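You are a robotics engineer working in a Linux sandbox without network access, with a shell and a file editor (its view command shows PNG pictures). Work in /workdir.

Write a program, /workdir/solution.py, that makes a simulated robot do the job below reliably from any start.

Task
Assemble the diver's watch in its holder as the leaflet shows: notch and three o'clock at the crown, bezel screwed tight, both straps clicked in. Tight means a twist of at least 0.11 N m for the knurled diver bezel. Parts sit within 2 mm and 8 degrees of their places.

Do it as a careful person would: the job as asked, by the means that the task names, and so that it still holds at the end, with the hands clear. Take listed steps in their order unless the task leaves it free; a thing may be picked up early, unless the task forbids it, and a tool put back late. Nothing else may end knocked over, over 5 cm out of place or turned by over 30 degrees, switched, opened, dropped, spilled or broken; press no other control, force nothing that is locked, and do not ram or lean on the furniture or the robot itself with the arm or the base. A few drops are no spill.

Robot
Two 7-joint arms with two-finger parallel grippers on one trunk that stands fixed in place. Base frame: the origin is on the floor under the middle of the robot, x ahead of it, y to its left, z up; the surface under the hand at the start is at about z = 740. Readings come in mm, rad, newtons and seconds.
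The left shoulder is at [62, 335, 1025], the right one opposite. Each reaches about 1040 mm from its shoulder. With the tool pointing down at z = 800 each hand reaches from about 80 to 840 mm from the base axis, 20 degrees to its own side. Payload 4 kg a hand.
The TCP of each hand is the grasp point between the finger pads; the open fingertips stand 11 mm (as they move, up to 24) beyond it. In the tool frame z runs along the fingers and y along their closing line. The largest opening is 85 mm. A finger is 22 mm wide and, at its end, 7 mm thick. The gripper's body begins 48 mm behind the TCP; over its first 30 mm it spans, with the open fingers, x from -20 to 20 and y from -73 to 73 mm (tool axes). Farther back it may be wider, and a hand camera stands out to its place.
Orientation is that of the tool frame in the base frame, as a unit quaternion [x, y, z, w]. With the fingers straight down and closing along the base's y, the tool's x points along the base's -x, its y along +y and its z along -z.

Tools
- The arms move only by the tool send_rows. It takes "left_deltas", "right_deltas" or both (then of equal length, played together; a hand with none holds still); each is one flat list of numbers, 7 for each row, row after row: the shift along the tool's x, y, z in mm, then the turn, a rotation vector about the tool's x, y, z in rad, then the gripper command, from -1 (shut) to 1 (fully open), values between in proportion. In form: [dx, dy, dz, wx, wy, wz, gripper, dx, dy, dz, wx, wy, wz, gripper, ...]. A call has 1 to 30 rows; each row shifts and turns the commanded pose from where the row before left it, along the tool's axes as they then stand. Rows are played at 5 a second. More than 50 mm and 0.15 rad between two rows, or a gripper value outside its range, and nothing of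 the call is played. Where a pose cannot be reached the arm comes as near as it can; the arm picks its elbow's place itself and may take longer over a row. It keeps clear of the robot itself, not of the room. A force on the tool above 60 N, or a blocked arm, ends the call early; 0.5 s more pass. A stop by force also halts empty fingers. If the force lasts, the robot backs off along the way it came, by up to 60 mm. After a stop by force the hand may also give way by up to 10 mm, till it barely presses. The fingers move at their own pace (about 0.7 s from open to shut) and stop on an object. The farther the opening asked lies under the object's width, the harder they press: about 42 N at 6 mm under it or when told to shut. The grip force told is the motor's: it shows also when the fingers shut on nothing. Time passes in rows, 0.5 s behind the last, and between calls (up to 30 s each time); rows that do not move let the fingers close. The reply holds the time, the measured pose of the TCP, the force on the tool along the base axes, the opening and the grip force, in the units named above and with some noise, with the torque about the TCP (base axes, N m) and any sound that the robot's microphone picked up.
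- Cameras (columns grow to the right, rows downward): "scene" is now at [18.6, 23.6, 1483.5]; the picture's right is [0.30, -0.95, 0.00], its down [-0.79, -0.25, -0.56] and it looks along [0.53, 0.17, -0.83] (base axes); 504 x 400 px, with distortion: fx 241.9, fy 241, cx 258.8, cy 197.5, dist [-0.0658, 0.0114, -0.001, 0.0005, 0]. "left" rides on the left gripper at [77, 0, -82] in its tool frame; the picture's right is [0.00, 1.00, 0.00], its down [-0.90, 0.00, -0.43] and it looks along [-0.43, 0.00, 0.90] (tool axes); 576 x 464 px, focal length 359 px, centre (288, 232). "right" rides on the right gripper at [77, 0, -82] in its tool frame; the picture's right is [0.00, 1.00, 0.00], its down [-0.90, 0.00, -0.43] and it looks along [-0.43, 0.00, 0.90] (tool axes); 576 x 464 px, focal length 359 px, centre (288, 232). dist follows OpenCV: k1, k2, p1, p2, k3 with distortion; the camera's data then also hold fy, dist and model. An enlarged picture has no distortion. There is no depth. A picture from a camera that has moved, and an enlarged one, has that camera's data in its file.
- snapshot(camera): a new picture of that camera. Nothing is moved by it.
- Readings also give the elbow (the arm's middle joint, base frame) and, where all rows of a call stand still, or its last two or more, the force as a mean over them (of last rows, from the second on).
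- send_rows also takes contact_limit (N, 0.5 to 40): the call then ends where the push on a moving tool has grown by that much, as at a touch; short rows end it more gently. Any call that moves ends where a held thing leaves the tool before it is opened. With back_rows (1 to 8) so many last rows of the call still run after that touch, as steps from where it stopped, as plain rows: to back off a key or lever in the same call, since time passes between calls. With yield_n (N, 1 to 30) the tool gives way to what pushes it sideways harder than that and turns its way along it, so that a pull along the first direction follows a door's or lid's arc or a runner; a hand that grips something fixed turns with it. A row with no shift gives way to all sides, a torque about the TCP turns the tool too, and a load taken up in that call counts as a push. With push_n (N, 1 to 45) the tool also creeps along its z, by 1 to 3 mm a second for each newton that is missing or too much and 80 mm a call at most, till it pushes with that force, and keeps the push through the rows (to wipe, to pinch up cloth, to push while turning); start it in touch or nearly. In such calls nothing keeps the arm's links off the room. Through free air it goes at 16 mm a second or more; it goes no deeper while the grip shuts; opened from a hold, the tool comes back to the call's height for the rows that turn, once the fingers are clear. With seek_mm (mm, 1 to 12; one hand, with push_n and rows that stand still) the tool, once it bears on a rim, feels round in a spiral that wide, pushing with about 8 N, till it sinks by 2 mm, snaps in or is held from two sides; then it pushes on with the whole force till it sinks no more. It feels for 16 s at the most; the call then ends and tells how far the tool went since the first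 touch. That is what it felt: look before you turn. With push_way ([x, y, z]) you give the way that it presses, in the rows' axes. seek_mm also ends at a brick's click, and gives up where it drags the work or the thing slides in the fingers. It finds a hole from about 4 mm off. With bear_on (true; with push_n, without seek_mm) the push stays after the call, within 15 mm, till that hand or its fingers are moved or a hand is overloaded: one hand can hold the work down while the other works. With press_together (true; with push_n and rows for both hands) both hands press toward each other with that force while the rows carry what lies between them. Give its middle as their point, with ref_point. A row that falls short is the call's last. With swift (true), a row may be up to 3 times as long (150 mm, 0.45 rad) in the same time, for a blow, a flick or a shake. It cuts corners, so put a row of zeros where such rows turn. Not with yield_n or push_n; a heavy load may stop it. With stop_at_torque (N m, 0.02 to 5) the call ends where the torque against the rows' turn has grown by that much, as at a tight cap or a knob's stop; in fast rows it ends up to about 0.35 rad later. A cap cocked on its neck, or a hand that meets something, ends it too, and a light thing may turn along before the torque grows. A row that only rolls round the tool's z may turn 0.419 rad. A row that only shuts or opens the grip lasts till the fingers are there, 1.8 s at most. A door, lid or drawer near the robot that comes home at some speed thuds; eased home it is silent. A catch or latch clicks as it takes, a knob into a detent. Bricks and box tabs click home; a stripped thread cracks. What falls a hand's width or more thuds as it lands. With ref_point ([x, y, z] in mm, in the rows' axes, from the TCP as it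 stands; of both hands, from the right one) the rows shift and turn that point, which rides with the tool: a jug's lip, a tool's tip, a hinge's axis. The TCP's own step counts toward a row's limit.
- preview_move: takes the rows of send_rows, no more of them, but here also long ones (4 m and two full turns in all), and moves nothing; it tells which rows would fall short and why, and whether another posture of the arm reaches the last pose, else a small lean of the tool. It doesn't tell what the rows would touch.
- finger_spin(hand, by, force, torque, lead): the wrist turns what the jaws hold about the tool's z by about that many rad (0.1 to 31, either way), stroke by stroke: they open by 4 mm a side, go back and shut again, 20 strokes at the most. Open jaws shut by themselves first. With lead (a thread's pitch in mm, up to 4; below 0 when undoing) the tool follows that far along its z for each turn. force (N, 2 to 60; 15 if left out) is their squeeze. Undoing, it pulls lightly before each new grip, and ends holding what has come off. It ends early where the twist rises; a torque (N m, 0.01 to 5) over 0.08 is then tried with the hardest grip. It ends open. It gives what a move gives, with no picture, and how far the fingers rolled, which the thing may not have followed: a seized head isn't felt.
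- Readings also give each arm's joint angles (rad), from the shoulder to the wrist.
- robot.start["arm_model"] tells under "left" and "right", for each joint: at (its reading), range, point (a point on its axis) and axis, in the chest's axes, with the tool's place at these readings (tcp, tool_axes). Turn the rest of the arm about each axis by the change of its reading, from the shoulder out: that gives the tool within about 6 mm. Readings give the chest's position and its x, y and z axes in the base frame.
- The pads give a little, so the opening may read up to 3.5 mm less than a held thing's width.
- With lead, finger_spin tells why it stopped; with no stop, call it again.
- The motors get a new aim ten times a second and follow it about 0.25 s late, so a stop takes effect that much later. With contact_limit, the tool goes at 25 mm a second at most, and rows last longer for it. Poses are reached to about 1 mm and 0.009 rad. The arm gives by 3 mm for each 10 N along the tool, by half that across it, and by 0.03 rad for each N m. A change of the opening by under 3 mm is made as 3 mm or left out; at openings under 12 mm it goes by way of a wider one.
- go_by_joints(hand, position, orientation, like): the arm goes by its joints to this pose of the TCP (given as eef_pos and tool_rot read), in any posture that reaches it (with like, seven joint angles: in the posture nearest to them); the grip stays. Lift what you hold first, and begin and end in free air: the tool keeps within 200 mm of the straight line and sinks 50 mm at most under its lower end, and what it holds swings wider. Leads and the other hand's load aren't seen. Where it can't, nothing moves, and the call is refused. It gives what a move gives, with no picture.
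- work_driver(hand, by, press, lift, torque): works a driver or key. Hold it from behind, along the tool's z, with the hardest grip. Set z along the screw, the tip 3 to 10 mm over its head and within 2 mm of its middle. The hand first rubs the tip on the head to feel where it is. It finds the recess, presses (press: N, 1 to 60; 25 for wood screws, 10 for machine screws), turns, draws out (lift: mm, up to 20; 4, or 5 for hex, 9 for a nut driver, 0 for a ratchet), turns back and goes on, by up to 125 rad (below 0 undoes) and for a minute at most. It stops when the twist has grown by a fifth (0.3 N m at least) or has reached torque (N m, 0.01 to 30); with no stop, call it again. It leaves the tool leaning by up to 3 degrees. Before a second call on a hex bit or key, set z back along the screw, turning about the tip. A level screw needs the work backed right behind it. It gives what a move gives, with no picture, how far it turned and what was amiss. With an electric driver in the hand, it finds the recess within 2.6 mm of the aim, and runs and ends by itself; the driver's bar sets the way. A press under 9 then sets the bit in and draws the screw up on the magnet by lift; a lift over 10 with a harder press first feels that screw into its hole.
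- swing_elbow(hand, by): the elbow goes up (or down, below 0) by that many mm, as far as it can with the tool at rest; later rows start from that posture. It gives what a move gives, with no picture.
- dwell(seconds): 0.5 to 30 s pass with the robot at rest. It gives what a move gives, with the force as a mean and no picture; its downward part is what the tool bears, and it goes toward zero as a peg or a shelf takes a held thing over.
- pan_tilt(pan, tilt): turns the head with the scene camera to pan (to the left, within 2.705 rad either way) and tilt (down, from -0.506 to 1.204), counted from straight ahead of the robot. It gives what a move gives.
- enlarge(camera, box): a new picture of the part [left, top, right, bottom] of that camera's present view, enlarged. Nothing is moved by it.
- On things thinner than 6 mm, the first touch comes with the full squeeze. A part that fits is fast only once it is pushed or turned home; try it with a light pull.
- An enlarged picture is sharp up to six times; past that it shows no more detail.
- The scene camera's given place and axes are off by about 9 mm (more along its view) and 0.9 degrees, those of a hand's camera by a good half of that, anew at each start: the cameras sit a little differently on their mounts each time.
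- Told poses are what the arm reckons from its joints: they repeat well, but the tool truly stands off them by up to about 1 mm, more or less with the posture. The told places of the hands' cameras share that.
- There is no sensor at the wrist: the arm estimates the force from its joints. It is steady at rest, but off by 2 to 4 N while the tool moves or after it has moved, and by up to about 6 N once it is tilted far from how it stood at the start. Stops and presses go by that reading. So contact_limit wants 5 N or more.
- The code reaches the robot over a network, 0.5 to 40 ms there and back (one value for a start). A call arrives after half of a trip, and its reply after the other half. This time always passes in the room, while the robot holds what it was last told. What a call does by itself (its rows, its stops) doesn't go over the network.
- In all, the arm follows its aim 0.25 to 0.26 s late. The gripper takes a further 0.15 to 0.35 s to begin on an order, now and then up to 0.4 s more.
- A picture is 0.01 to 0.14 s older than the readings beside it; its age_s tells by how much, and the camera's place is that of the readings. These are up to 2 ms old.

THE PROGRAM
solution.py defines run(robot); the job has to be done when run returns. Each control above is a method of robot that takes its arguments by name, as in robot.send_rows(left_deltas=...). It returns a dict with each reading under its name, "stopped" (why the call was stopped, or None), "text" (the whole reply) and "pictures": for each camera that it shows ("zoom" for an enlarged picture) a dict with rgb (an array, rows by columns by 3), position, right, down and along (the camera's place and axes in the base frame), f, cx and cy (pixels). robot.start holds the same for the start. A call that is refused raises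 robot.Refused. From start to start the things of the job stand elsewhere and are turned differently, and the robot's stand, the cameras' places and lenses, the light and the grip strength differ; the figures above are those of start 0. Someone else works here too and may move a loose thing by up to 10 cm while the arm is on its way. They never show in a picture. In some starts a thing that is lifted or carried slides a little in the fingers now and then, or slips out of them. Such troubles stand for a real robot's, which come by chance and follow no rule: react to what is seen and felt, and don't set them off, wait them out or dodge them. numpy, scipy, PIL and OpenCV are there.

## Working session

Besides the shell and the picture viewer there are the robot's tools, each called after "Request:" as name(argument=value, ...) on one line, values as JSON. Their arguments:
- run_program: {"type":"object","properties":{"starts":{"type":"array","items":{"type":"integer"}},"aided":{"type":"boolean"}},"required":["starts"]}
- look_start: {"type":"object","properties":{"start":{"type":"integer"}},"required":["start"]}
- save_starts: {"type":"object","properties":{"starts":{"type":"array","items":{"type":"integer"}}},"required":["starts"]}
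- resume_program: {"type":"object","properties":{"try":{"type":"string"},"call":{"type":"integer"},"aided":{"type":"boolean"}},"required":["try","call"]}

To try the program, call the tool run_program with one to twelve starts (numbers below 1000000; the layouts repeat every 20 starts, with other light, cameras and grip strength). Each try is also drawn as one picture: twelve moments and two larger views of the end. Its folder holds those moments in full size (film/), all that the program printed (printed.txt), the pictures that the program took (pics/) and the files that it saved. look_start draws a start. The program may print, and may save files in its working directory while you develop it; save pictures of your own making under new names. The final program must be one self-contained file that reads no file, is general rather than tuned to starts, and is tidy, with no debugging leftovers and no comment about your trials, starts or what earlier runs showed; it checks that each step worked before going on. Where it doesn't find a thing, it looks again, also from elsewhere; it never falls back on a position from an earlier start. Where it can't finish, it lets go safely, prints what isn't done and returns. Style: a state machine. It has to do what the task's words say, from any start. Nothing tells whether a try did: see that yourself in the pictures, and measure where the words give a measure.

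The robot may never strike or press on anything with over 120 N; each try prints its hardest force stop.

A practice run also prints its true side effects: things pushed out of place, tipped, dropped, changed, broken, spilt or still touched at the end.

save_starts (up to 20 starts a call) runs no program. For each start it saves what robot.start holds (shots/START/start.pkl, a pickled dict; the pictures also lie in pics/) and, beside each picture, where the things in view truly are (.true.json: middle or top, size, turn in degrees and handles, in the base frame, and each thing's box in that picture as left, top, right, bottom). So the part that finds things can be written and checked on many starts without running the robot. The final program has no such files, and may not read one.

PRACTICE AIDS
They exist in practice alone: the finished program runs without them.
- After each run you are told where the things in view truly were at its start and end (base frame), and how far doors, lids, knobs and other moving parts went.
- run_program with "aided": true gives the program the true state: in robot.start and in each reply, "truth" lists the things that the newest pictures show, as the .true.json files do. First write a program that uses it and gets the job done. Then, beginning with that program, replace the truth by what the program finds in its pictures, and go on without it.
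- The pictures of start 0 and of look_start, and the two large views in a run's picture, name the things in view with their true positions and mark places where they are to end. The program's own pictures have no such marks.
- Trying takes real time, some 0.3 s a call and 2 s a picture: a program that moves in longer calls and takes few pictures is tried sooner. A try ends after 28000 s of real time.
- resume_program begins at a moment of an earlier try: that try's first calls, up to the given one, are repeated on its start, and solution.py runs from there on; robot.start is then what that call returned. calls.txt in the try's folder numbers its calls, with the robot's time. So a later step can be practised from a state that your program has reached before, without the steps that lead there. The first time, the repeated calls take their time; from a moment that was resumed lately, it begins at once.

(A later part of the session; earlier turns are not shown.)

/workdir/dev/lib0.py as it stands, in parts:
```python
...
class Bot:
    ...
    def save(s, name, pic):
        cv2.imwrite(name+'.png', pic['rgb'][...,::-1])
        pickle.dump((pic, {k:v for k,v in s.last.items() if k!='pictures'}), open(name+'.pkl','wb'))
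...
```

```bash
cd /workdir; grep -n -E "^[A-Z]|!|elbow|survey|stray" runs/063_start140/log.txt | awk '/FEEL/{p=1} p' | cut -c1-200 | head -60
```

```text
176:FEEL crystal  call 247 t 314 cpu 45 w 85.1/0.1 
187:RECOVER crystal  call 257 t 327 cpu 45 w 0.0/24.3 
188:FIND crystal  call 263 t 340 cpu 45 w 84.8/0.1 
205:    stray [598.8  268.   763.91]
206:    survey crystal [(334.0, 381.0, 0), (356.0, 348.0, 0), (603.0, 273.0, 0)]
207:      ! 303 send_rows ['the left upper arm leant on something, up to 25 N']
208:      elbow [229.7, 436.1, 1394.9] [382.1 415.6 810.5] [-0.525, 0.501, -0.347, 2.192, 0.353, 0.497, 1.665]
209:      ! 305 swing_elbow ['the left upper arm leant on something, up to 22 N']
217:STIR crystal  call 315 t 461 cpu 126 w 84.8/0.1 
223:FIND crystal  call 320 t 482 cpu 126 w 0.0/21.1 
224:    stray [599.6  268.   763.91]
225:    survey crystal [(604.0, 274.0, 0), (572.0, 249.0, 0), (356.0, 2.0, 0)]
238:STIR crystal  call 350 t 538 cpu 162 w 85.1/0.1 
245:FIND crystal  call 356 t 560 cpu 162 w 0.0/26.9 
246:    stray [350.   -52.8  763.91]
247:    survey crystal [(338.0, -58.0, 0), (336.0, 346.0, 0), (357.0, -11.0, 0)]
256:STIR crystal  call 389 t 619 cpu 197 w 85.1/0.0 
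264:FIND crystal  call 398 t 646 cpu 197 w 0.0/27.3 
265:    stray [326.   324.8  763.91]
266:    survey crystal [(336.0, 386.0, 0), (356.0, 347.0, 0), (338.0, -58.0, 0)]
267:      ! 414 send_rows ['the left upper arm leant on something, up to 64 N', 'stopped in row 6 (left hand): the arm was blocked (upper arm on something outside); the commanded pose is now the measu
269:RECOVER crystal  call 414 t 666 cpu 200 w 85.1/0.0 
270:FIND crystal  call 418 t 676 cpu 200 w 85.1/0.0 
271:      ! 423 send_rows ['the left upper arm leant on something, up to 17 N']
272:      ! 425 swing_elbow ['the left upper arm leant on something, up to 16 N']
277:    stray [352.4  387.2  763.91]
278:    survey crystal [(338.0, 390.0, 0), (358.0, 358.0, 0), (331.0, 418.0, 0)]
279:      ! 448 send_rows ['the left upper arm leant on something, up to 28 N', 'stopped in row 6 (left hand): the arm was blocked (upper arm on something outside); the commanded pose is now the measu
281:RECOVER crystal  call 448 t 734 cpu 224 w 85.1/0.0 
282:FIND crystal  call 452 t 744 cpu 224 w 85.1/0.1 
283:      ! 457 send_rows ['the left upper arm leant on something, up to 50 N']
284:      ! 459 swing_elbow ['the left upper arm leant on something, up to 50 N']
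286:      ! 463 send_rows ['the left upper arm leant on something, up to 69 N', 'stopped in row 5 (left hand): the arm was blocked (upper arm on something outside); the commanded pose is now the measu
288:RECOVER crystal  call 463 t 767 cpu 235 w 85.1/0.0 
289:FIND crystal  call 467 t 776 cpu 235 w 83.5/0.1 
290:    stray [600.4  268.8  763.91]
291:    survey crystal [(602.0, 273.0, 0), (570.0, 236.0, 0), (336.0, 346.0, 0)]
301:    survey crystal [(282.0, 224.0, 0), (382.0, 12.0, 0), (399.0, 117.0, 0)]
314:    survey crystal [(405.0, 246.0, 0), (435.0, 266.0, 0), (384.0, 3.0, 0)]
327:    survey crystal [(582.0, 180.0, 0), (631.0, 207.0, 0), (657.0, -72.0, 0)]
340:    survey crystal [(627.0, 83.0, 0), (460.0, 110.0, 0), (507.0, 106.0, 0)]
353:GIVE_UP crystal  call 618 t 1090 cpu 414 w 85.1/0.1 
354:LEAVE crystal  call 619 t 1102 cpu 414 w 85.1/0.1 
```

```bash
cd /workdir; grep -c "leant" runs/063_start*/log.txt; grep -h "elbow \[" runs/063_start13[2-8]/log.txt runs/063_start141/log.txt | cut -c1-100 | tail -20; ls runs/063_start140 | grep changed; grep -n "def changes" -A48 src/c_vision.py
```

```text
runs/063_start132/log.txt:0
runs/063_start133/log.txt:0
runs/063_start134/log.txt:0
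runs/063_start135/log.txt:0
runs/063_start136/log.txt:0
runs/063_start137/log.txt:0
runs/063_start138/log.txt:0
runs/063_start139/log.txt:0
runs/063_start140/log.txt:9
runs/063_start141/log.txt:0
      elbow [26.1, 346.1, 1444.1] [ 416.8  180.1 1093.7] [0.284, -0.084, -0.274, 1.88, 0.257, 0.976,
      elbow [277.2, 421.1, 1372.9] [458.4 397.2 808.7] [-0.374, 0.599, -0.29, 1.963, 0.288, 0.621, 1
      elbow [26.9, 348.0, 1444.0] [ 414.8  179.1 1092.4] [0.365, -0.086, -0.208, 1.885, 0.269, 0.977
      elbow [337.2, 423.0, 1327.0] [570.9 441.6 809. ] [-0.305, 0.77, -0.141, 1.539, 0.127, 0.843, 1
      elbow [26.0, 349.1, 1443.9] [ 416.3  180.7 1093.9] [0.353, -0.089, -0.202, 1.883, 0.251, 0.976
      elbow [25.0, 346.0, 1443.9] [ 415.   180.3 1093.3] [0.286, -0.086, -0.272, 1.881, 0.253, 0.979
      elbow [378.0, 377.0, 1296.0] [638.8 368.9 810. ] [-0.129, 0.871, -0.119, 1.306, 0.115, 0.967, 
      elbow [316.9, 390.0, 1351.7] [530.  383.4 810. ] [-0.208, 0.681, -0.14, 1.737, 0.133, 0.728, 1
      elbow [128.9, 346.9, 1439.9] [ 375.4 -384.9 1055.6] [-0.162, 0.162, 0.45, 1.562, -0.072, 1.433
      elbow [331.1, 378.9, 1342.9] [565.2 316.2 832.1] [-0.159, 0.719, -0.304, 1.592, 0.267, 0.869, 
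      elbow [305.1, 433.1, 1350.9] [513.5 463.3 808.6] [-0.379, 0.684, -0.138, 1.733, 0.131, 0.733, 
      elbow [28.1, 350.9, 1443.9] [ 416.5  179.4 1093.7] [0.433, -0.087, -0.138, 1.885, 0.271, 0.976
      elbow [303.9, 362.0, 1366.1] [495.  393.6 809.3] [-0.106, 0.623, 0.056, 1.855, -0.047, 0.667, 
      elbow [23.0, 347.0, 1444.1] [ 413.8  180.8 1093.3] [0.288, -0.091, -0.272, 1.888, 0.255, 0.974
      elbow [343.0, 413.9, 1324.0] [580.4 431.4 809.5] [-0.271, 0.78, -0.127, 1.513, 0.117, 0.857, 1
      elbow [27.9, 350.0, 1444.0] [ 415.   178.4 1093.1] [0.408, -0.086, -0.173, 1.885, 0.278, 0.981
      elbow [344.0, 379.9, 1330.9] [575.4 380.5 808.1] [-0.154, 0.757, -0.084, 1.566, 0.073, 0.82, 1
changed055.png
changed067.png
changed079.png
changed091.png
changed101.png
changed109.png
319:def changes(before, after, middle, expected):
320-    """A map of where wide views from one outlook differ, bar at each expected (thing, pose), and where they do most."""
321-    for old, new in zip(before, after):       # each picture has its own exposure
322-        new.raw = new.raw * np.float32(np.median((old.raw + 1.0) / (new.raw + 1.0), axis=(0, 1)))
323-    old, new = (Plan(views, middle, SURVEY_SPAN, 0.8) for views in (before, after))
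324-    was, now, near = np.log(old.image + 15), np.log(new.image + 15), np.ones((3, 3))
325-    changed = ramp(np.maximum(now - cv2.dilate(was, near), cv2.erode(was, near) - now).max(2), 0.06, 0.2)
326-    corner, counts = new.cells(changed)[0, 0], np.uint8(old.seen & new.seen)
327-    for thing, pose in expected:
328-        spots = on_level(new.eye, outline(thing.solids, pose, new.eye, 2)[0], middle[2]) - corner
329-        cv2.fillConvexPoly(counts, cv2.convexHull(np.int32(spots[:, :2] / new.pixel + 0.5)), 0)
330-    changed *= cv2.erode(counts, np.ones((11, 11)))
331-    blots = cv2.GaussianBlur(changed, (0, 0), 5)
332-    return changed, new.cells(blots).reshape(-1, 3)[blots.argmax()] if blots.max() > 0.06 else None
333-
334-
335-def survey(views, things, middle, taken, bounds=(-np.inf, np.inf), changed=None):
336-    """Likely places of each thing in wide views, best first. taken lists (thing, pose) that are known."""
337-    plan, taken, places = Plan(views, middle, SURVEY_SPAN, 0.45), list(taken), {}
338-    for thing in things:
339-        count = 1 if thing.round else 48 if thing.reach < 20 else 90
340-        scores, yaws, all_yaws = np.float32(-1), 0, np.arange(count) * 360 / count
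341-        for yaw, score in zip(all_yaws, plan.match(thing, [turn(z=yaw) for yaw in all_yaws], max(0.8, thing.reach / 28))):
342-            scores, yaws = np.maximum(scores, score), np.where(score > scores, yaw, yaws)
343-        cells = plan.cells(scores)
344-        for other, pose in taken:
345-            local = np.abs(pose.level().local(cells))
346-            (x, y), rounded = other.covers, other.round
347-            scores[np.hypot(local[..., 0], local[..., 1]) < x if rounded else (local[..., 0] < x) & (local[..., 1] < y)] = 0
348-        if changed is not None:               # a thing that has fallen may not look like itself
349-            fresh = cv2.resize(changed, scores.shape, interpolation=cv2.INTER_AREA)
350-            fresh = cv2.GaussianBlur(fresh, (0, 0), 0.35 * thing.reach * len(scores) / SURVEY_SPAN)
351-            scores += 1.5 * thing.plain * fresh / max(fresh.max(), 0.04)
352-        scores[((cells[..., :2] < bounds[0]) | (cells[..., :2] > bounds[1])).any(2)] = 0
353-        places[thing] = []
354-        while len(places[thing]) < 3 and scores.max() > 0.5 * thing.plain:
355-            best = np.unravel_index(scores.argmax(), scores.shape)
356-            pose = Pose(cells[best] - UP * thing.top, turn(z=yaws[best]))
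357-            if not places[thing] and scores.max() > thing.plain:
358-                taken.append((thing, pose))
359-            places[thing].append(pose)
360-            scores[np.linalg.norm(cells - cells[best], axis=2) < 1.4 * thing.reach] = 0
361-    return places
362-
363-
364-def board_under(places, board, z):
365-    """The pose of a board that brings the most stands under their parts, or None."""
366-    pairs = [(complex(*at), complex(*pose.p[:2])) for thing, (at, _) in board.items() for pose in places[thing][:1]]
367-    best, most = None, 1
```

```bash
cd /workdir; cat src/b_things.py
```

```text
# ---------------------------------------------------------------- the things

@dataclass(eq=False)
class Thing:
    name: str
    solids: list
    top: float                                   # height of the face seen from above
    covers: tuple                                # half its extent along x and y
    plain: float                                 # score above which a match is taken seriously
    tints: list                                  # (colour, where it is, where it is not)
    key: list = field(default_factory=list)      # edges that tell how a round body is turned
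    blank: list = field(default_factory=list)    # edges that are missing at its key
    leans: list = field(default_factory=list)    # how it may be rolled and pitched where it has fallen
    sure: float = 0.25                           # share of its edges that a true fit meets at the least
    round: bool = False
    clear: bool = False

    @property
    def reach(self):
        return max(self.covers)

    @property
    def height(self):
        return max(solid.high for solid in self.solids)

    def doubt(self, across, up, tilt, yaw):
        """Doubts for a fit. A turn that leaves the thing looking the same is not fitted."""
        lying = all(getattr(solid, "lying", False) for solid in self.solids)
        return across, across, up, 0.01 if lying else tilt, tilt, 0.01 if self.round and not self.key else yaw


def flat_ring(inner, outer, z):
    return [Tube(inner, outer, z, z)]


def tipped(tilt, ways):
    return [(tilt * math.cos(way), tilt * math.sin(way)) for way in np.arange(ways) * 2 * np.pi / ways]


ROUND_LEANS = tipped(12, 6) + tipped(24, 12) + tipped(36, 12) + tipped(48, 16) + tipped(58, 18)
STRAP_LEANS = [(0, -28), (0, 28), *itertools.product((-8, 8), (-20, 0, 20))]

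RAILS = [box(-5.9, 5.9, 36, 97, -24, 1.6), box(-5.9, 5.9, -122, -36, -24, 1.6)]
PINS = corners(19.4, 18.95)
SCREWS = corners(29.5, 29.5)
HOLDER = Thing(
    "holder",
    [box(-22.25, 22.25, -22.25, 22.25, -18.2, -0.2), box(-35.75, 35.75, -35.75, 35.75, -24, -17.8), *RAILS,
     *[Tube(0, radius, low, high, at) for at in PINS for radius, low, high in ((3, 0, 4.8), (1.5, 6.2, 6.2))],
     *[Tube(0, radius, z, z, at) for at in SCREWS for radius, z in ((3.65, -16.5), (2.65, -15.7))]],
    top=2, covers=(38, 60), plain=0.14, sure=0.25,
    tints=[("pale", [RAILS[0]], [box(13, 19, 42, 97, 2, 2), box(-19, -13, 42, 97, 2, 2), box(-15, 15, 103, 122, 2, 2)]),
           ("pale", [RAILS[1]], [box(13, 19, -122, -42, 2, 2), box(-19, -13, -122, -42, 2, 2)])])

CASE = Thing(
    "case",
    [Tube(19.45, 20.6, 1.8, 10.55), Tube(20.15, 21.2, 6.7, 11.3), Tube(19.8, 23.4, 1.7, 6.7), Tube(0, 21, 0, 1.8),
     *[box(x - 1.27, x + 1.27, y - 6.1, y + 6.1, 1.3, 6.4) for x, y in corners(13.84, 23.1)],
     box(-12.7, 12.7, 21.5, 28.8, 1, 1.85), box(-12.7, 12.7, -28.8, -21.5, 1, 1.85)],
    top=8, covers=(26, 32), plain=0.28, leans=ROUND_LEANS,
    tints=[("pale", flat_ring(0, 22, 8), [box(27, 32, -20, 20, 8, 8), box(-32, -27, -20, 20, 8, 8)])],
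    key=[line((x + side, y - 4), (x + side, y + 4), 6.4) for x, y in corners(13.84, 25) for side in (-1.27, 1.27)])

RING = Thing(
    "casing ring", [Tube(15.1, 19, 0, 5.25)],
    top=5.25, covers=(21, 21), plain=0.35, leans=ROUND_LEANS, round=True,
    tints=[("pale", flat_ring(15.6, 18.5, 5.25), flat_ring(0, 10, 5.25) + flat_ring(22, 25, 5.25))],
    key=[line((14.8, y), (18.7, y), 5.25) for y in (-3.35, 3.35)],
    blank=[line((x, -2.5), (x, 2.5), 5.25) for x in (15, 18.9)])

MOVEMENT = Thing(
    "movement", [Tube(0, 19, 4.7, 5.5), Tube(0, 14.5, 0, 4.7)],
    top=5.5, covers=(21, 21), plain=0.22, leans=ROUND_LEANS, round=True,
    tints=[("blue", flat_ring(0, 18.5, 5.5), flat_ring(20.5, 23, 5.5))],
    key=[Prism([(0, 13.7), (1.75, 16.85), (-1.75, 16.85)], 5.5, 5.5),
         *[stripe(30 * hour, 14.55, 16.85, 0.62, 5.5) for hour in range(1, 12)]],
    blank=[stripe(0, 15.2, 16.6, 0.62, 5.5)])

CROWN = Thing(
    "crown", [Tube(0, radius, x0, x1, (0, 4.4), lying=True)
              for radius, x0, x1 in ((4.25, 4.6, 9.7), (3.35, 9.2, 10.9), (0.65, -10.4, 5))],
    top=5, covers=(12, 6), plain=0.1, leans=[(0, -13), (0, 15), (0, 30)], sure=0.22,
    tints=[("pale", [box(5, 10.3, -3.5, 3.5, 6, 6)],
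            [box(13, 16, -7, 7, 5, 5), box(3, 13, 6.5, 9, 5, 5), box(3, 13, -9, -6.5, 5, 5)]),
           ("pale", [box(-10, 4, -0.3, 0.3, 5, 5)],
            [box(-10, 2.5, 2, 4, 5, 5), box(-10, 2.5, -4, -2, 5, 5), box(-17, -13, -2, 2, 5, 5)])])

DIAL_RING = Thing(
    "dial ring", [Tube(17.1, 18.95, 0, 2)],
    top=2, covers=(21, 21), plain=0.25, leans=ROUND_LEANS, round=True,
    tints=[("orange", flat_ring(17.3, 18.8, 2), flat_ring(12, 15, 2) + flat_ring(21, 24, 2))])

CRYSTAL = Thing(
    "crystal", [Tube(0, 19.1, 0.25, 2.65), Tube(0, 18.45, 3.3, 3.3)],
    top=3.3, covers=(21, 21), plain=0.45, leans=ROUND_LEANS, round=True, clear=True, tints=[])

BEZEL = Thing(
    "bezel", [Tube(17.85, 22.75, 6.2, 7.3), Tube(21.5, 23.45, 0, 5.7), Tube(21, 22.6, 5.2, 6.7)],
    top=7.3, covers=(25, 25), plain=0.3, leans=ROUND_LEANS, round=True,
    tints=[("blue", flat_ring(18.3, 22.3, 7.3), flat_ring(0, 16, 7.3) + flat_ring(25, 28, 7.3))])

CLOSED_CASE = replace(CASE, solids=CASE.solids + [Tube(t.inner, t.outer, t.low + 6.9, t.high + 6.9) for t in BEZEL.solids])

SHORT_STRAP = Thing(
    "short strap", [band(-44, 12.05, 29.5, 10, 0, 3.4), box(-11, 11, 9.9, 16.9, 0, 4.3)],
    top=3.4, covers=(14, 47), plain=0.3, leans=STRAP_LEANS,
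    tints=[("blue", [band(-43, 11, 29, 9.3, 3.4, 3.4)],
            [box(14, 18, -44, 30, 3.4, 3.4), box(-18, -14, -44, 30, 3.4, 3.4),
             box(-12, 12, -60, -46, 3.4, 3.4), box(-12, 12, 32, 46, 3.4, 3.4)])])

LONG_STRAP = Thing(
    "long strap", [Prism([(-4, -56.75), (4, -56.75), (10, -44.75), (12, 56.75), (-12, 56.75), (-10, -44.75)], 0, 3.4)],
    top=3.4, covers=(14, 59), plain=0.33, leans=STRAP_LEANS,
    tints=[("blue", [band(-44, 9.3, 56, 11, 3.4, 3.4), band(-56, 3.5, -44, 9.3, 3.4, 3.4)],
            [box(14, 18, -57, 57, 3.4, 3.4), box(-18, -14, -57, 57, 3.4, 3.4),
             box(-12, 12, -66, -59, 3.4, 3.4), box(-12, 12, 59, 66, 3.4, 3.4)])])


def underside(thing, tints, key=()):
    """How a thing looks when it lies upside down."""
    solids = [copy(solid) for solid in thing.solids]
    for solid in solids:
        solid.low, solid.high = thing.height - solid.high, thing.height - solid.low
    return replace(thing, solids=solids, top=thing.height, tints=tints, key=list(key), blank=[])


UNDERSIDES = {
    CASE: underside(CASE, CASE.tints, [Prism(mark.corners, 10, 10) for mark in CASE.key]),
    RING: underside(RING, RING.tints),
    MOVEMENT: underside(MOVEMENT, [("blue", flat_ring(16.5, 18.5, 0.8), flat_ring(0, 12, 5.5) + flat_ring(22, 24, 0.8))]),
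    BEZEL: underside(BEZEL, [("blue", flat_ring(18, 19.3, 1.1), flat_ring(0, 15, 1.1) + flat_ring(25, 28, 7.3))])}

# The two boards that the parts come on: where on its board each part lies, and the stand under it.
BOARD = [box(-75, 75, -135, 135, -19, -10)]
BOARDS = [
    {CASE: ((36, 88), [Tube(0, 17, -10, 0)]),
     RING: ((-38, 50), [Tube(0, 18, -10, 0), Tube(0, 14.5, 0, 2)]),
     MOVEMENT: ((36, -5), [Tube(0, 11, -10, 0)]),
     DIAL_RING: ((-38, -60), [stripe(bearing, -18.2, 18.2, 5, 1) for bearing in (-45, 45)]),
     CRYSTAL: ((36, -95), [Tube(0, 14, -10, 0)])},
    {CROWN: ((-42, 95), [box(-6, -2, -4, 4, -10, 6), box(4, 10, -3, 3, -10, 0)]),
     BEZEL: ((36, 95), [Tube(0, 22, -10, 0), Tube(0, 17, 0, 2)]),
     SHORT_STRAP: ((-36, -42.5), [box(-7, 7, y - 3, y + 3, -10, 0) for y in (-37, 0)]),
     LONG_STRAP: ((36, -45), [box(-7, 7, y - 3, y + 3, -10, 0) for y in (-38, 38)])}]


def tip_length(width):
    """How far the fingertips stand beyond the TCP at an opening."""
    return 57.15 * math.sqrt(1 - (width / 114.3 - 0.096) ** 2) - 33.1


def finger_ends(width, room=0.0):
    """Points in the lower part of both fingers, in the tool frame, and on their way to opening by more room."""
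    points = []
    for back in (0, 6, 12, 20, 27, 35, 45, 55):
        half, thick = (12, 8) if back < 30 else (15, back - 15)
        x, y = grid(-half, half, width / 2, (width + room) / 2 + thick, 1.5 + back / 20)
        points += [np.c_[x, side * y, np.full_like(x, tip_length(width) - back)] for side in (-1, 1)]
    return np.vstack(points)


def fingers(width):
    """Both fingers in the tool frame, a little oversize: they hide what is behind them."""
    inner, tip = width / 2 - 0.3, tip_length(width) + 1.2
    return [solid for side in (-1, 1) for solid in (
        box(-11.6, 11.6, *sorted((side * inner, side * (inner + 8.5))), -80, tip),
        box(-15, 15, *sorted((side * (inner + 5), side * (inner + 35))), -80, tip - 30))]
```

```bash
cd /workdir; python3 -c "
from PIL import Image
a=Image.open('runs/063_start140/film.png'); print(a.size)
c=Image.open('runs/063_start140/changed055.png').convert('RGB'); print(c.size)
c.resize((700,700)).save('/tmp/c.png')
"; ls runs/063_start140/film
```

```text
(1280, 1000)
(925, 925)
00_0s.png
01_42s.png
02_92s.png
03_129s.png
04_181s.png
05_250s.png
06_345s.png
07_500s.png
08_702s.png
09_826s.png
10_974s.png
11_1106s.png
```

View /workdir/runs/063_start140/film.png

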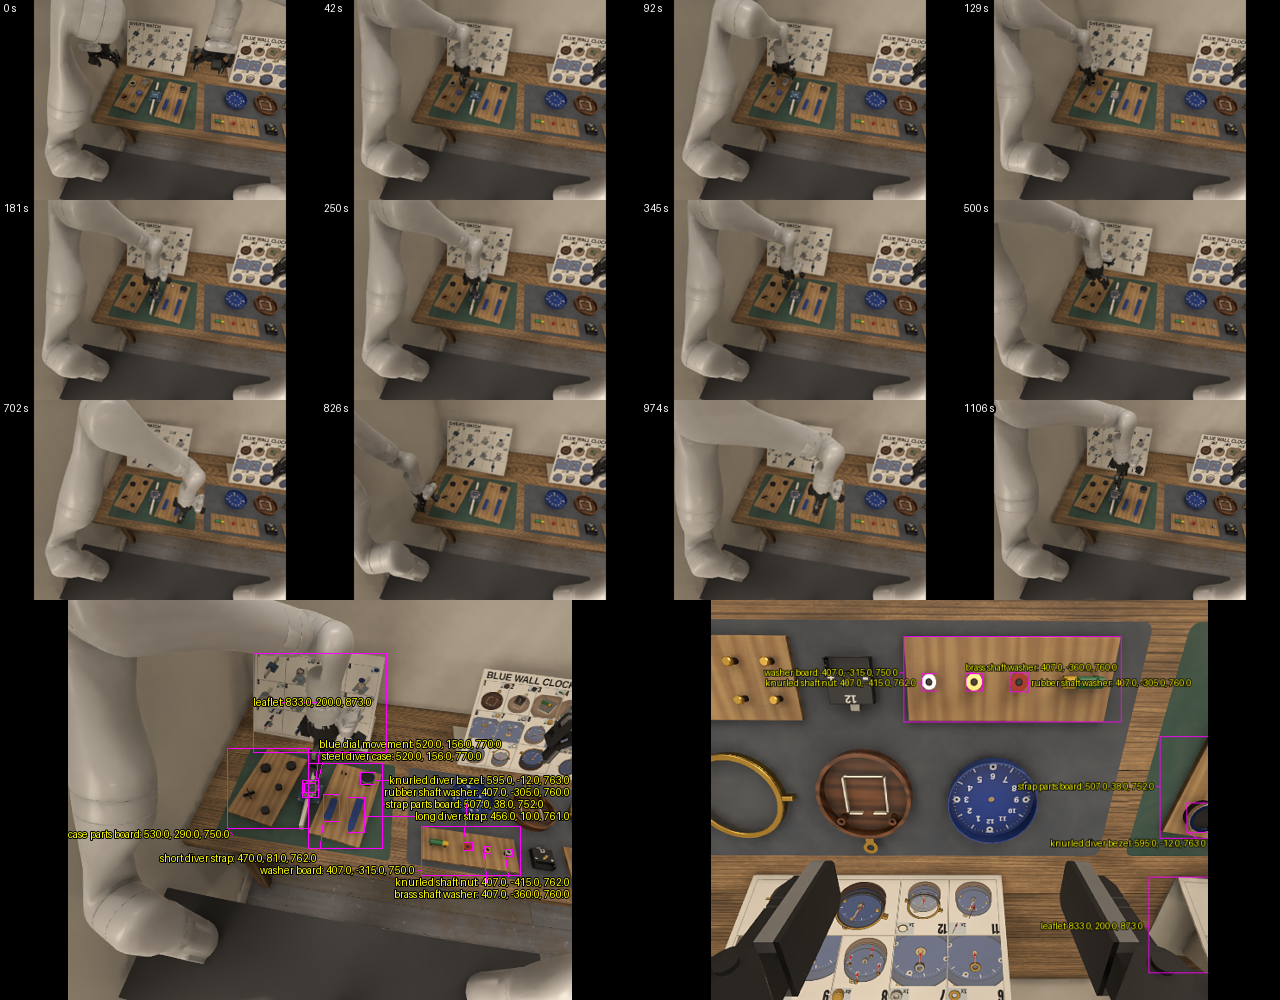

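View /tmp/c.png

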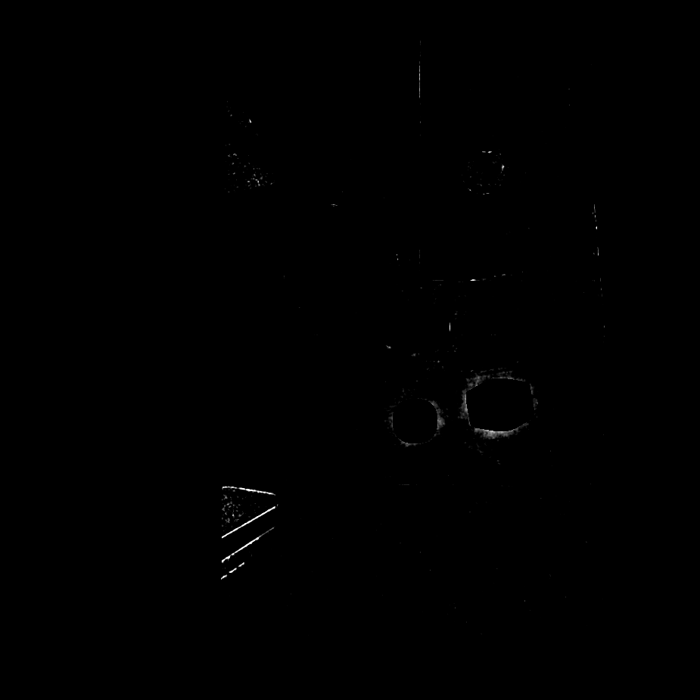

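```bash
cd /workdir; sed -n 1,150p src/c_vision.py
```

```text
# ---------------------------------------------------------------- vision

SIGHT_STEPS = np.r_[0.25, 0.6, 1, 1.5, 2, 3, 4, 5, 6.5, 8:20:2, 20:72:4]
SURVEY_SPAN = 370


def ramp(values, low, high):
    return np.clip((values - low) / (high - low), 0, 1)


def structure(image, blur):
    """The squared colour gradient at each pixel: xx, xy and yy."""
    image = cv2.GaussianBlur(image, (0, 0), blur)
    gx, gy = (cv2.Sobel(image, cv2.CV_32F, dx, 1 - dx, scale=0.125) for dx in (1, 0))
    return np.dstack([(gx * gx).sum(2), (gx * gy).sum(2), (gy * gy).sum(2)])


class Camera:
    """Where the camera sits on the hand, and the gain that brings its colours to a standard light."""

    def __init__(self, mount):
        self.mount = mount
        self.gain = np.ones(3, np.float32)


class View:
    """A picture, with the pose and the opening of the hand that took it."""

    def __init__(self, camera, picture, tool, width):
        self.camera, self.tool, self.width = camera, tool, width
        self.raw, self.f = picture["rgb"], picture["f"]
        self.centre = np.array([picture["cx"], picture["cy"]]) - 0.5

    @property
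    def rgb(self):
        return self.raw * self.camera.gain

    @cached_property
    def structure(self):
        return structure(self.rgb, 1.1)

    @property
    def eye(self):
        return self.tool * self.camera.mount

    def project(self, points, eye=None):
        q = (eye or self.eye).local(points)
        return self.centre + self.f * q[..., :2] / q[..., 2:]

    def shows(self, points, blockers):
        """Which points are in the picture, hidden by neither the fingers nor a (thing, pose)."""
        pixels = self.project(points)
        shown = ((pixels > 2) & (pixels < np.array(self.raw.shape[1::-1]) - 3)).all(1)
        return shown & in_sight(points, self.eye.p, [(fingers(self.width), self.tool)]
                                + [(thing.solids, pose) for thing, pose in blockers if not thing.clear])

    def edges(self, thing, pose, gap, others=()):
        points, tangents = outline(thing.solids + thing.key, pose, self.eye.p, gap)
        shown = self.shows(points, [(thing, pose), *others])
        shown &= in_sight(points, self.eye.p, [(thing.solids, pose)]) if thing.clear else True
        return points[shown], tangents[shown]


def outline(solids, pose, eye, gap):
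    points, tangents = zip(*(solid.edges(pose.local(eye), gap) for solid in solids))
    return pose(np.vstack(points)), np.vstack(tangents) @ pose.R.T


def in_sight(points, eye, bodies):
    rays = points[:, None] + unit(eye - points)[:, None] * SIGHT_STEPS[:, None]
    free = np.ones(len(points), bool)
    for solids, pose in bodies:
        local = pose.local(rays)
        for solid in solids:
            free &= ~solid.contains(local).any(1)
    return free


class Plan:
    """Views from one place, redrawn on a level plane as maps of edges and colours."""

    def __init__(self, views, middle, span, pixel):
        self.eye, self.middle, self.pixel = views[0].eye.p, np.array(middle, float), pixel
        self.size = int(2 * span / pixel)
        corner = self.middle - np.array([1, 1, 0]) * (self.size - 1) * pixel / 2
        image = np.zeros((self.size, self.size, 3), np.float32)
        seen = np.zeros((self.size, self.size), np.uint8)
        square = np.float32([[0, 0], [1, 0], [1, 1], [0, 1]]) * 20 + self.size / 2
        for view in views:
            pixels = view.project(corner + np.c_[square * pixel, np.zeros(4)])
            warp = cv2.getPerspectiveTransform(np.float32(pixels), square)
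            shrink = np.linalg.norm(pixels[1] - pixels[0]) / 20
            smooth = cv2.GaussianBlur(view.rgb, (0, 0), 0.4 * shrink)
            inside = cv2.warpPerspective(np.ones(smooth.shape[:2], np.uint8), warp, seen.shape, flags=cv2.INTER_NEAREST)
            drawn = cv2.warpPerspective(smooth, warp, seen.shape, borderMode=cv2.BORDER_REPLICATE)
            image[inside > 0] = drawn[inside > 0]
            seen |= inside
        seen = cv2.erode(seen, np.ones((5, 5), np.uint8))
        xx, xy, yy = cv2.split(structure(image, 0.7))
        image = cv2.GaussianBlur(image, (0, 0), 0.7)
        self.image, self.seen = image, seen > 0
        r, g, b = cv2.split(image)
        brightest, dimmest = image.max(2), image.min(2)
        self.maps = {
            "edge": np.dstack([xx - yy, 2 * xy]) * (seen / (xx + yy + 30))[..., None],
            "blue": ramp((b - np.maximum(r, g)) / (b + 10), 0.1, 0.28),
            "orange": ramp((r - g) / (r + 10), 0.28, 0.4),
            "pale": ramp(dimmest / (brightest + 1), 0.55, 0.75) * ramp(dimmest, 70, 120)}

    def match(self, thing, attitudes, cell, view=None):
        """For each attitude, a thing's score at each cell. With a view, it is drawn as that view sees it."""
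        cells = round(self.size * self.pixel / cell)
        cell = self.size * self.pixel / cells
        maps = {name: cv2.GaussianBlur(cv2.resize(self.maps[name], (cells, cells), interpolation=cv2.INTER_AREA), (0, 0), 0.6)
                for name in ["edge"] + [tint[0] for tint in thing.tints]}
        tints = [(colour, [faces(solids, max(0.8, cell * 0.7)) for solids in areas]) for colour, *areas in thing.tints]

        def spots(points):
            return (on_level(self.eye, points, self.middle[2]) if view else points)[:, :2] - self.middle[:2]

        def correlate(name, points, weights):
            xy = spots(points) / cell
            half = int(np.abs(xy).max()) + 2
            kernel = splat(xy + half, weights, 2 * half + 1)
            padded = cv2.copyMakeBorder(maps[name], half, half, half, half, cv2.BORDER_CONSTANT)
            return cv2.matchTemplate(padded, kernel, cv2.TM_CCORR)

        for attitude in attitudes:
            pose = Pose(self.middle, attitude) * Pose(-UP * thing.top)
            if view:
                points, tangents = view.edges(thing, pose, cell)
            else:
                points, tangents = outline(thing.solids, pose, self.middle + UP * 1e4, cell)
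                upper = points[:, 2] > self.middle[2] - 6
                points, tangents = points[upper], tangents[upper]
            if len(points) < 10:
                yield np.zeros((cells, cells))
                continue
            along = spots(points + tangents) - spots(points)
            angle = 2 * np.arctan2(along[:, 1], along[:, 0])
            score = np.maximum(correlate("edge", points, -np.c_[np.cos(angle), np.sin(angle)] / len(points)), 0)
            for colour, areas in tints:
                areas = [pose(area)[view.shows(pose(area), [])] if view else pose(area) for area in areas]
                weights = np.concatenate([np.full(len(area), sign / (len(area) + 1)) for area, sign in zip(areas, (1, -1))])
                score *= ramp(correlate(colour, np.vstack(areas), weights[:, None]), -0.1, 1) if len(areas[0]) else 0.5
            yield score

    def cells(self, scores):
        """The places of a map's cells."""
        along = ((np.arange(len(scores)) + 0.5) / len(scores) - 0.5) * self.size * self.pixel
```

```bash
cd /workdir; sed -n 150,318p src/c_vision.py; sed -n 364,400p src/c_vision.py
```

```text
        along = ((np.arange(len(scores)) + 0.5) / len(scores) - 0.5) * self.size * self.pixel
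        return self.middle + np.dstack([*np.meshgrid(along, along), np.zeros_like(scores)])


def splat(xy, weights, size):
    """Spread weights at fractional positions over a square image."""
    image = np.zeros((size, size, weights.shape[1]), np.float32)
    low = np.floor(xy).astype(int)
    for step in ((0, 0), (0, 1), (1, 0), (1, 1)):
        share = (1 - np.abs(xy - low - step)).prod(1, keepdims=True)
        np.add.at(image, (low[:, 1] + step[1], low[:, 0] + step[0]), weights * share)
    return image


ACROSS = np.arange(-3.0, 3.01, 0.08)


def edge_profiles(view, pose, points, tangents):
    """Edges found across each model edge: how sure, at what offset, and how the offset goes with the pose."""
    pixels = view.project(points)
    normals = unit((view.project(points + 0.1 * tangents) - pixels)[:, ::-1] * [1, -1])
    scale = view.f / view.eye.local(points)[:, 2]
    spots = np.float32(pixels[:, None] + (normals * scale[:, None])[:, None] * ACROSS[:, None])
    xx, xy, yy = cv2.split(cv2.remap(view.structure, spots, None, cv2.INTER_LINEAR))
    nx, ny = normals[:, :1], normals[:, 1:]
    energy = np.maximum(xx * nx * nx + 2 * xy * nx * ny + yy * ny * ny, 0)
    strength = gaussian_filter1d(np.sqrt(energy), 0.8, axis=1)
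    before, after = np.roll(strength, 1, 1), np.roll(strength, -1, 1)
    peaks = (strength > before) & (strength >= after)
    peaks[:, [0, -1]] = False
    sure = peaks * (energy / (xx + yy + 1e-3)) ** 4 * energy / (energy + 16)
    offsets = ACROSS + 0.04 * peaks * (after - before) / np.maximum(2 * strength - before - after, 1e-6)
    local = pose.local(points)
    slopes = np.stack([((view.project(pose.changed(step)(local)) - pixels) * normals).sum(1) / scale / 0.01
                       for step in np.eye(6) * 0.01], axis=1)
    return sure, offsets, slopes


def fit(views, thing, pose, doubt, others=(), about=None):
    """Lay a thing's edges on those in the views. Returns its pose and the share of edges that were met.

    doubt says how far the given pose may be shifted and turned, in its own frame or in that of about.
    """
    doubt, start, moved, met = np.array(doubt, float), about or pose, np.zeros(6), 0.0
    frame, within = start, start.inverse() * pose
    for tries, stray in ((3000, 0.8), (300, 0.25), (1, 0.1)):
        found = [(view, *view.edges(thing, frame * within, 0.7, others)) for view in views]
        found = [edge_profiles(view, frame, points, tangents) for view, points, tangents in found if len(points)]
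        if sum(len(sure) for sure, _, _ in found) < 12:
            return pose, 0.0
        sure, offsets, slopes = (np.vstack(each) for each in zip(*found))
        slopes = slopes * doubt
        spread = np.linalg.cholesky(np.linalg.inv(np.eye(6) + slopes.T @ slopes / len(slopes) / stray ** 2))
        guesses = np.random.default_rng(0).normal(size=(tries, 6)) @ spread.T
        guesses[0] = 0
        soft = np.minimum(gaussian_filter1d(sure, 4, axis=1, mode="constant") * 10, 1)
        index = np.clip(np.rint((guesses @ slopes.T - ACROSS[0]) / 0.08).astype(int), 0, len(ACROSS) - 1)
        order = np.argsort(-soft[np.arange(len(sure)), index].sum(1))
        results = [settle(sure, offsets, slopes, guess, moved) for guess in [guesses[0], *guesses[order[:min(tries - 1, 10)]]]]
        met, step = max(results, key=lambda result: result[0] - 0.002 * ((result[1] + moved) ** 2).sum())
        moved = moved + step
        frame = start.changed(moved * doubt)
    return frame * within, met


def settle(sure, offsets, slopes, step, moved):
    """Draw a guess towards the nearest edges, looking ever more narrowly."""
    for width in (0.4, 0.3, 0.3, 0.2, 0.2, 0.15, 0.15, 0.15):
        pull = sure * np.exp(-0.5 * ((offsets - (slopes @ step)[:, None]) / width) ** 2)
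        total = pull.sum(1) + 1e-9
        weight = np.minimum(total, 1) / (3 * width) ** 2
        aim = (pull * offsets).sum(1) / total
        step = np.linalg.solve(slopes.T * weight @ slopes + np.eye(6), slopes.T @ (weight * aim) - moved)
    return pull.max(1).mean(), step


def fit_level(views, thing, pose, others):
    """Fit a thing that lies flat at a known height."""
    pose, met = fit(views, thing, pose.level(), thing.doubt(1, 1e-3, 1e-3, 2.5), others)
    return pose.level(), met


def find_near(views, thing, seat, way, others):
    """Fit a thing at its seat, unless it fits clearly better on its way there."""
    pose, met = fit(views, thing, seat, thing.doubt(0.6, 0.4, 1, 3), others)
    off, off_met = max((fit(views, thing, seat * Pose(np.multiply(way, by)), thing.doubt(1.5, 2, 6, 4), others)
                        for by in (1, 5, 9)), key=lambda result: result[1])
    return (off, off_met) if off_met > 1.25 * met else (pose, met)


def search(view, thing, top, span, attitudes, lookalikes=()):
    """For each attitude, where the middle of a thing's top matches best within span mm of a point, and the score."""
    plan = Plan([view], top, span + thing.reach + 8, 0.3)
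    for scores in plan.match(thing, attitudes, max(0.45, thing.reach / 70), view):
        cells = plan.cells(scores)
        scores[np.linalg.norm(cells - top, axis=2) > span] = 0
        for point in lookalikes:
            scores[np.linalg.norm(cells - on_level(plan.eye, point, top[2]), axis=2) < thing.reach] = 0
        yield cells.reshape(-1, 3)[scores.argmax()], scores.max()


def on_level(eye, points, z):
    """Where the lines of sight to points meet a height."""
    return eye + (points - eye) * (z - eye[2]) / (points[..., 2:] - eye[2])


def balance(view, holder):
    """Set the camera's gain so that the holder's pale rails show as a light grey."""
    points = holder(faces(RAILS, 2))
    columns, rows = np.rint(view.project(points[view.shows(points, [])])).astype(int).T
    view.camera.gain = np.float32(190 / np.median(view.raw[rows, columns], axis=0))


def crossing(eyes, points):
    """Where the lines of sight from eyes to points meet, and by how much they miss."""
    across = [np.eye(3) - np.outer(d, d) for d in unit(np.array(points) - eyes)]
    point = np.linalg.solve(sum(across), sum(a @ eye for a, eye in zip(across, eyes)))
    return point, sum(np.linalg.norm(a @ (point - eye)) for a, eye in zip(across, eyes))


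def locate(views, thing, guess, span, heights, leans, others):
    """Search the views at each height and lean, then fit the thing where the best lines of sight meet."""
    yaws = guess.yaw + (np.zeros(1) if thing.round or thing.key else np.arange(-15, 16, 3))
    body = replace(thing, solids=[s for s in thing.solids if isinstance(s, Tube)], key=[], round=True) if thing.key else thing
    attitudes = [turn(z=yaw) @ turn(*lean) for yaw in yaws for lean in leans]
    lookalikes = [pose([0, 0, other.top]) for other, pose in others if thing.clear and other is DIAL_RING]
    eyes, starts = [view.eye.p for view in views], []
    for z in heights:
        searches = [search(view, body, [*guess.p[:2], z + thing.top], span, attitudes, lookalikes) for view in views]
        for attitude, *found in zip(attitudes, *searches):
            tops, scores = zip(*found)
            top, miss = crossing(eyes, tops)
            if min(scores) > 0.3 * thing.plain and miss < 3 and abs(top[2] - thing.top - z) < 8:
                starts.append((-sum(scores), len(starts), Pose(top, attitude) * Pose(-UP * thing.top)))
    doubt = body.doubt(1, 1.5, 3 if len(leans) == 1 else 6, 3)
    fits = [fit(views, body, pose, doubt, others) for _, _, pose in sorted(starts)[:min(len(leans), 4)]]
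    pose, met = max(fits, key=lambda result: result[1], default=(guess, 0.0))
    if thing.key and met:
        pose, share = turned_to_key(views, thing, pose)
        return fit(views, thing, pose, thing.doubt(0.5, 0.5, 2, 3), others) if share > 0.15 else (pose, 0.0)
    return pose, met


def turned_to_key(views, thing, pose):
    """A round thing's pose, turned so that its key lies on the one in the views, and the share of it that does."""
    yaws, scores = np.arange(-180, 180, 1.0), 0
    turns = Rotation.from_euler("z", yaws[:, None], degrees=True).as_matrix()
    for mark in thing.key + thing.blank:
        weight = 1 if mark in thing.key else -0.5
        points, tangents = (np.einsum("yij,nj->yni", turns, vectors).reshape(-1, 3) for vectors in mark.edges(UP, 0.6))
        for view in views:
            sure, offsets, _ = edge_profiles(view, pose, pose(points), tangents @ pose.R.T)
            scores += weight * (sure * np.exp(-0.5 * (offsets / 0.25) ** 2)).max(1).reshape(len(yaws), -1).sum(1)
    count = len(views) * len(outline(thing.key, pose, views[0].eye.p, 0.6)[0])
    return pose.changed([0, 0, 0, 0, 0, yaws[np.argmax(scores)]]), scores.max() / count


def hole_is_ahead(view, case):
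    """Seen from its +x side, a case shows the crown's hole either in its near outer wall or its far inner one."""
    along, z = np.meshgrid(np.arange(-8, 8.01, 0.1), np.arange(3.3, 5.6, 0.1))
    marked = []
    for radius, half in ((23.4, 2.6), (-19.45, 1.6)):
        wall = np.dstack([radius * np.cos(along / radius), radius * np.sin(along / radius), z])
        patch = cv2.remap(view.rgb, np.float32(view.project(case(wall))), None, cv2.INTER_LINEAR)
        rough = np.abs(gaussian_filter1d(patch, 2.5, axis=1, order=2)).mean((0, 2)) + 0.03
        marked.append(rough[np.abs(along[0]) < half].mean() / rough[np.abs(along[0]) > half + 1].mean())
    return marked[0] > marked[1]


def board_under(places, board, z):
    """The pose of a board that brings the most stands under their parts, or None."""
    pairs = [(complex(*at), complex(*pose.p[:2])) for thing, (at, _) in board.items() for pose in places[thing][:1]]
    best, most = None, 1
    for (a, p), (b, q) in itertools.combinations(pairs, 2):
        spin = np.exp(1j * np.angle((q - p) / (b - a)))
        origin = (p + q - spin * (a + b)) / 2
        agree = sum(math.exp(-abs(origin + spin * at - seen) / 8) for at, seen in pairs)
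        if agree > most:
            best, most = Pose([origin.real, origin.imag, z], turn(z=np.angle(spin, deg=True))), agree
    return best


def calibrate(camera, told, holder, sightings):
    """The camera's mount and the holder's pose that explain best where the holder showed in each view.

    Level views cannot tell the holder's height from the camera's, so the holder keeps its height.
    """
    marks = np.array([(*at, 5) for at in PINS] + [(*at, -16) for at in SCREWS])
    doubt = np.array([6, 6, 6, 0.6, 0.6, 0.6, 30, 30, 0, 0, 0, 10])

    def misses(x):
        mount, points = told.changed((x * doubt)[:6]), holder.changed((x * doubt)[6:])(marks)
        return np.concatenate([(view.project(points, view.tool * mount) - view.project(seen(marks), eye)).ravel()
                               * eye.local(points)[:, 2].repeat(2) / view.f / 0.15
                               for view, eye, seen in sightings] + [x])

    best = least_squares(misses, np.zeros(12), bounds=(-4, 4), loss="soft_l1")
    camera.mount = told.changed((best.x * doubt)[:6])
    return holder.changed((best.x * doubt)[6:]), 0.15 * np.abs(best.fun[:-12]).mean()
```

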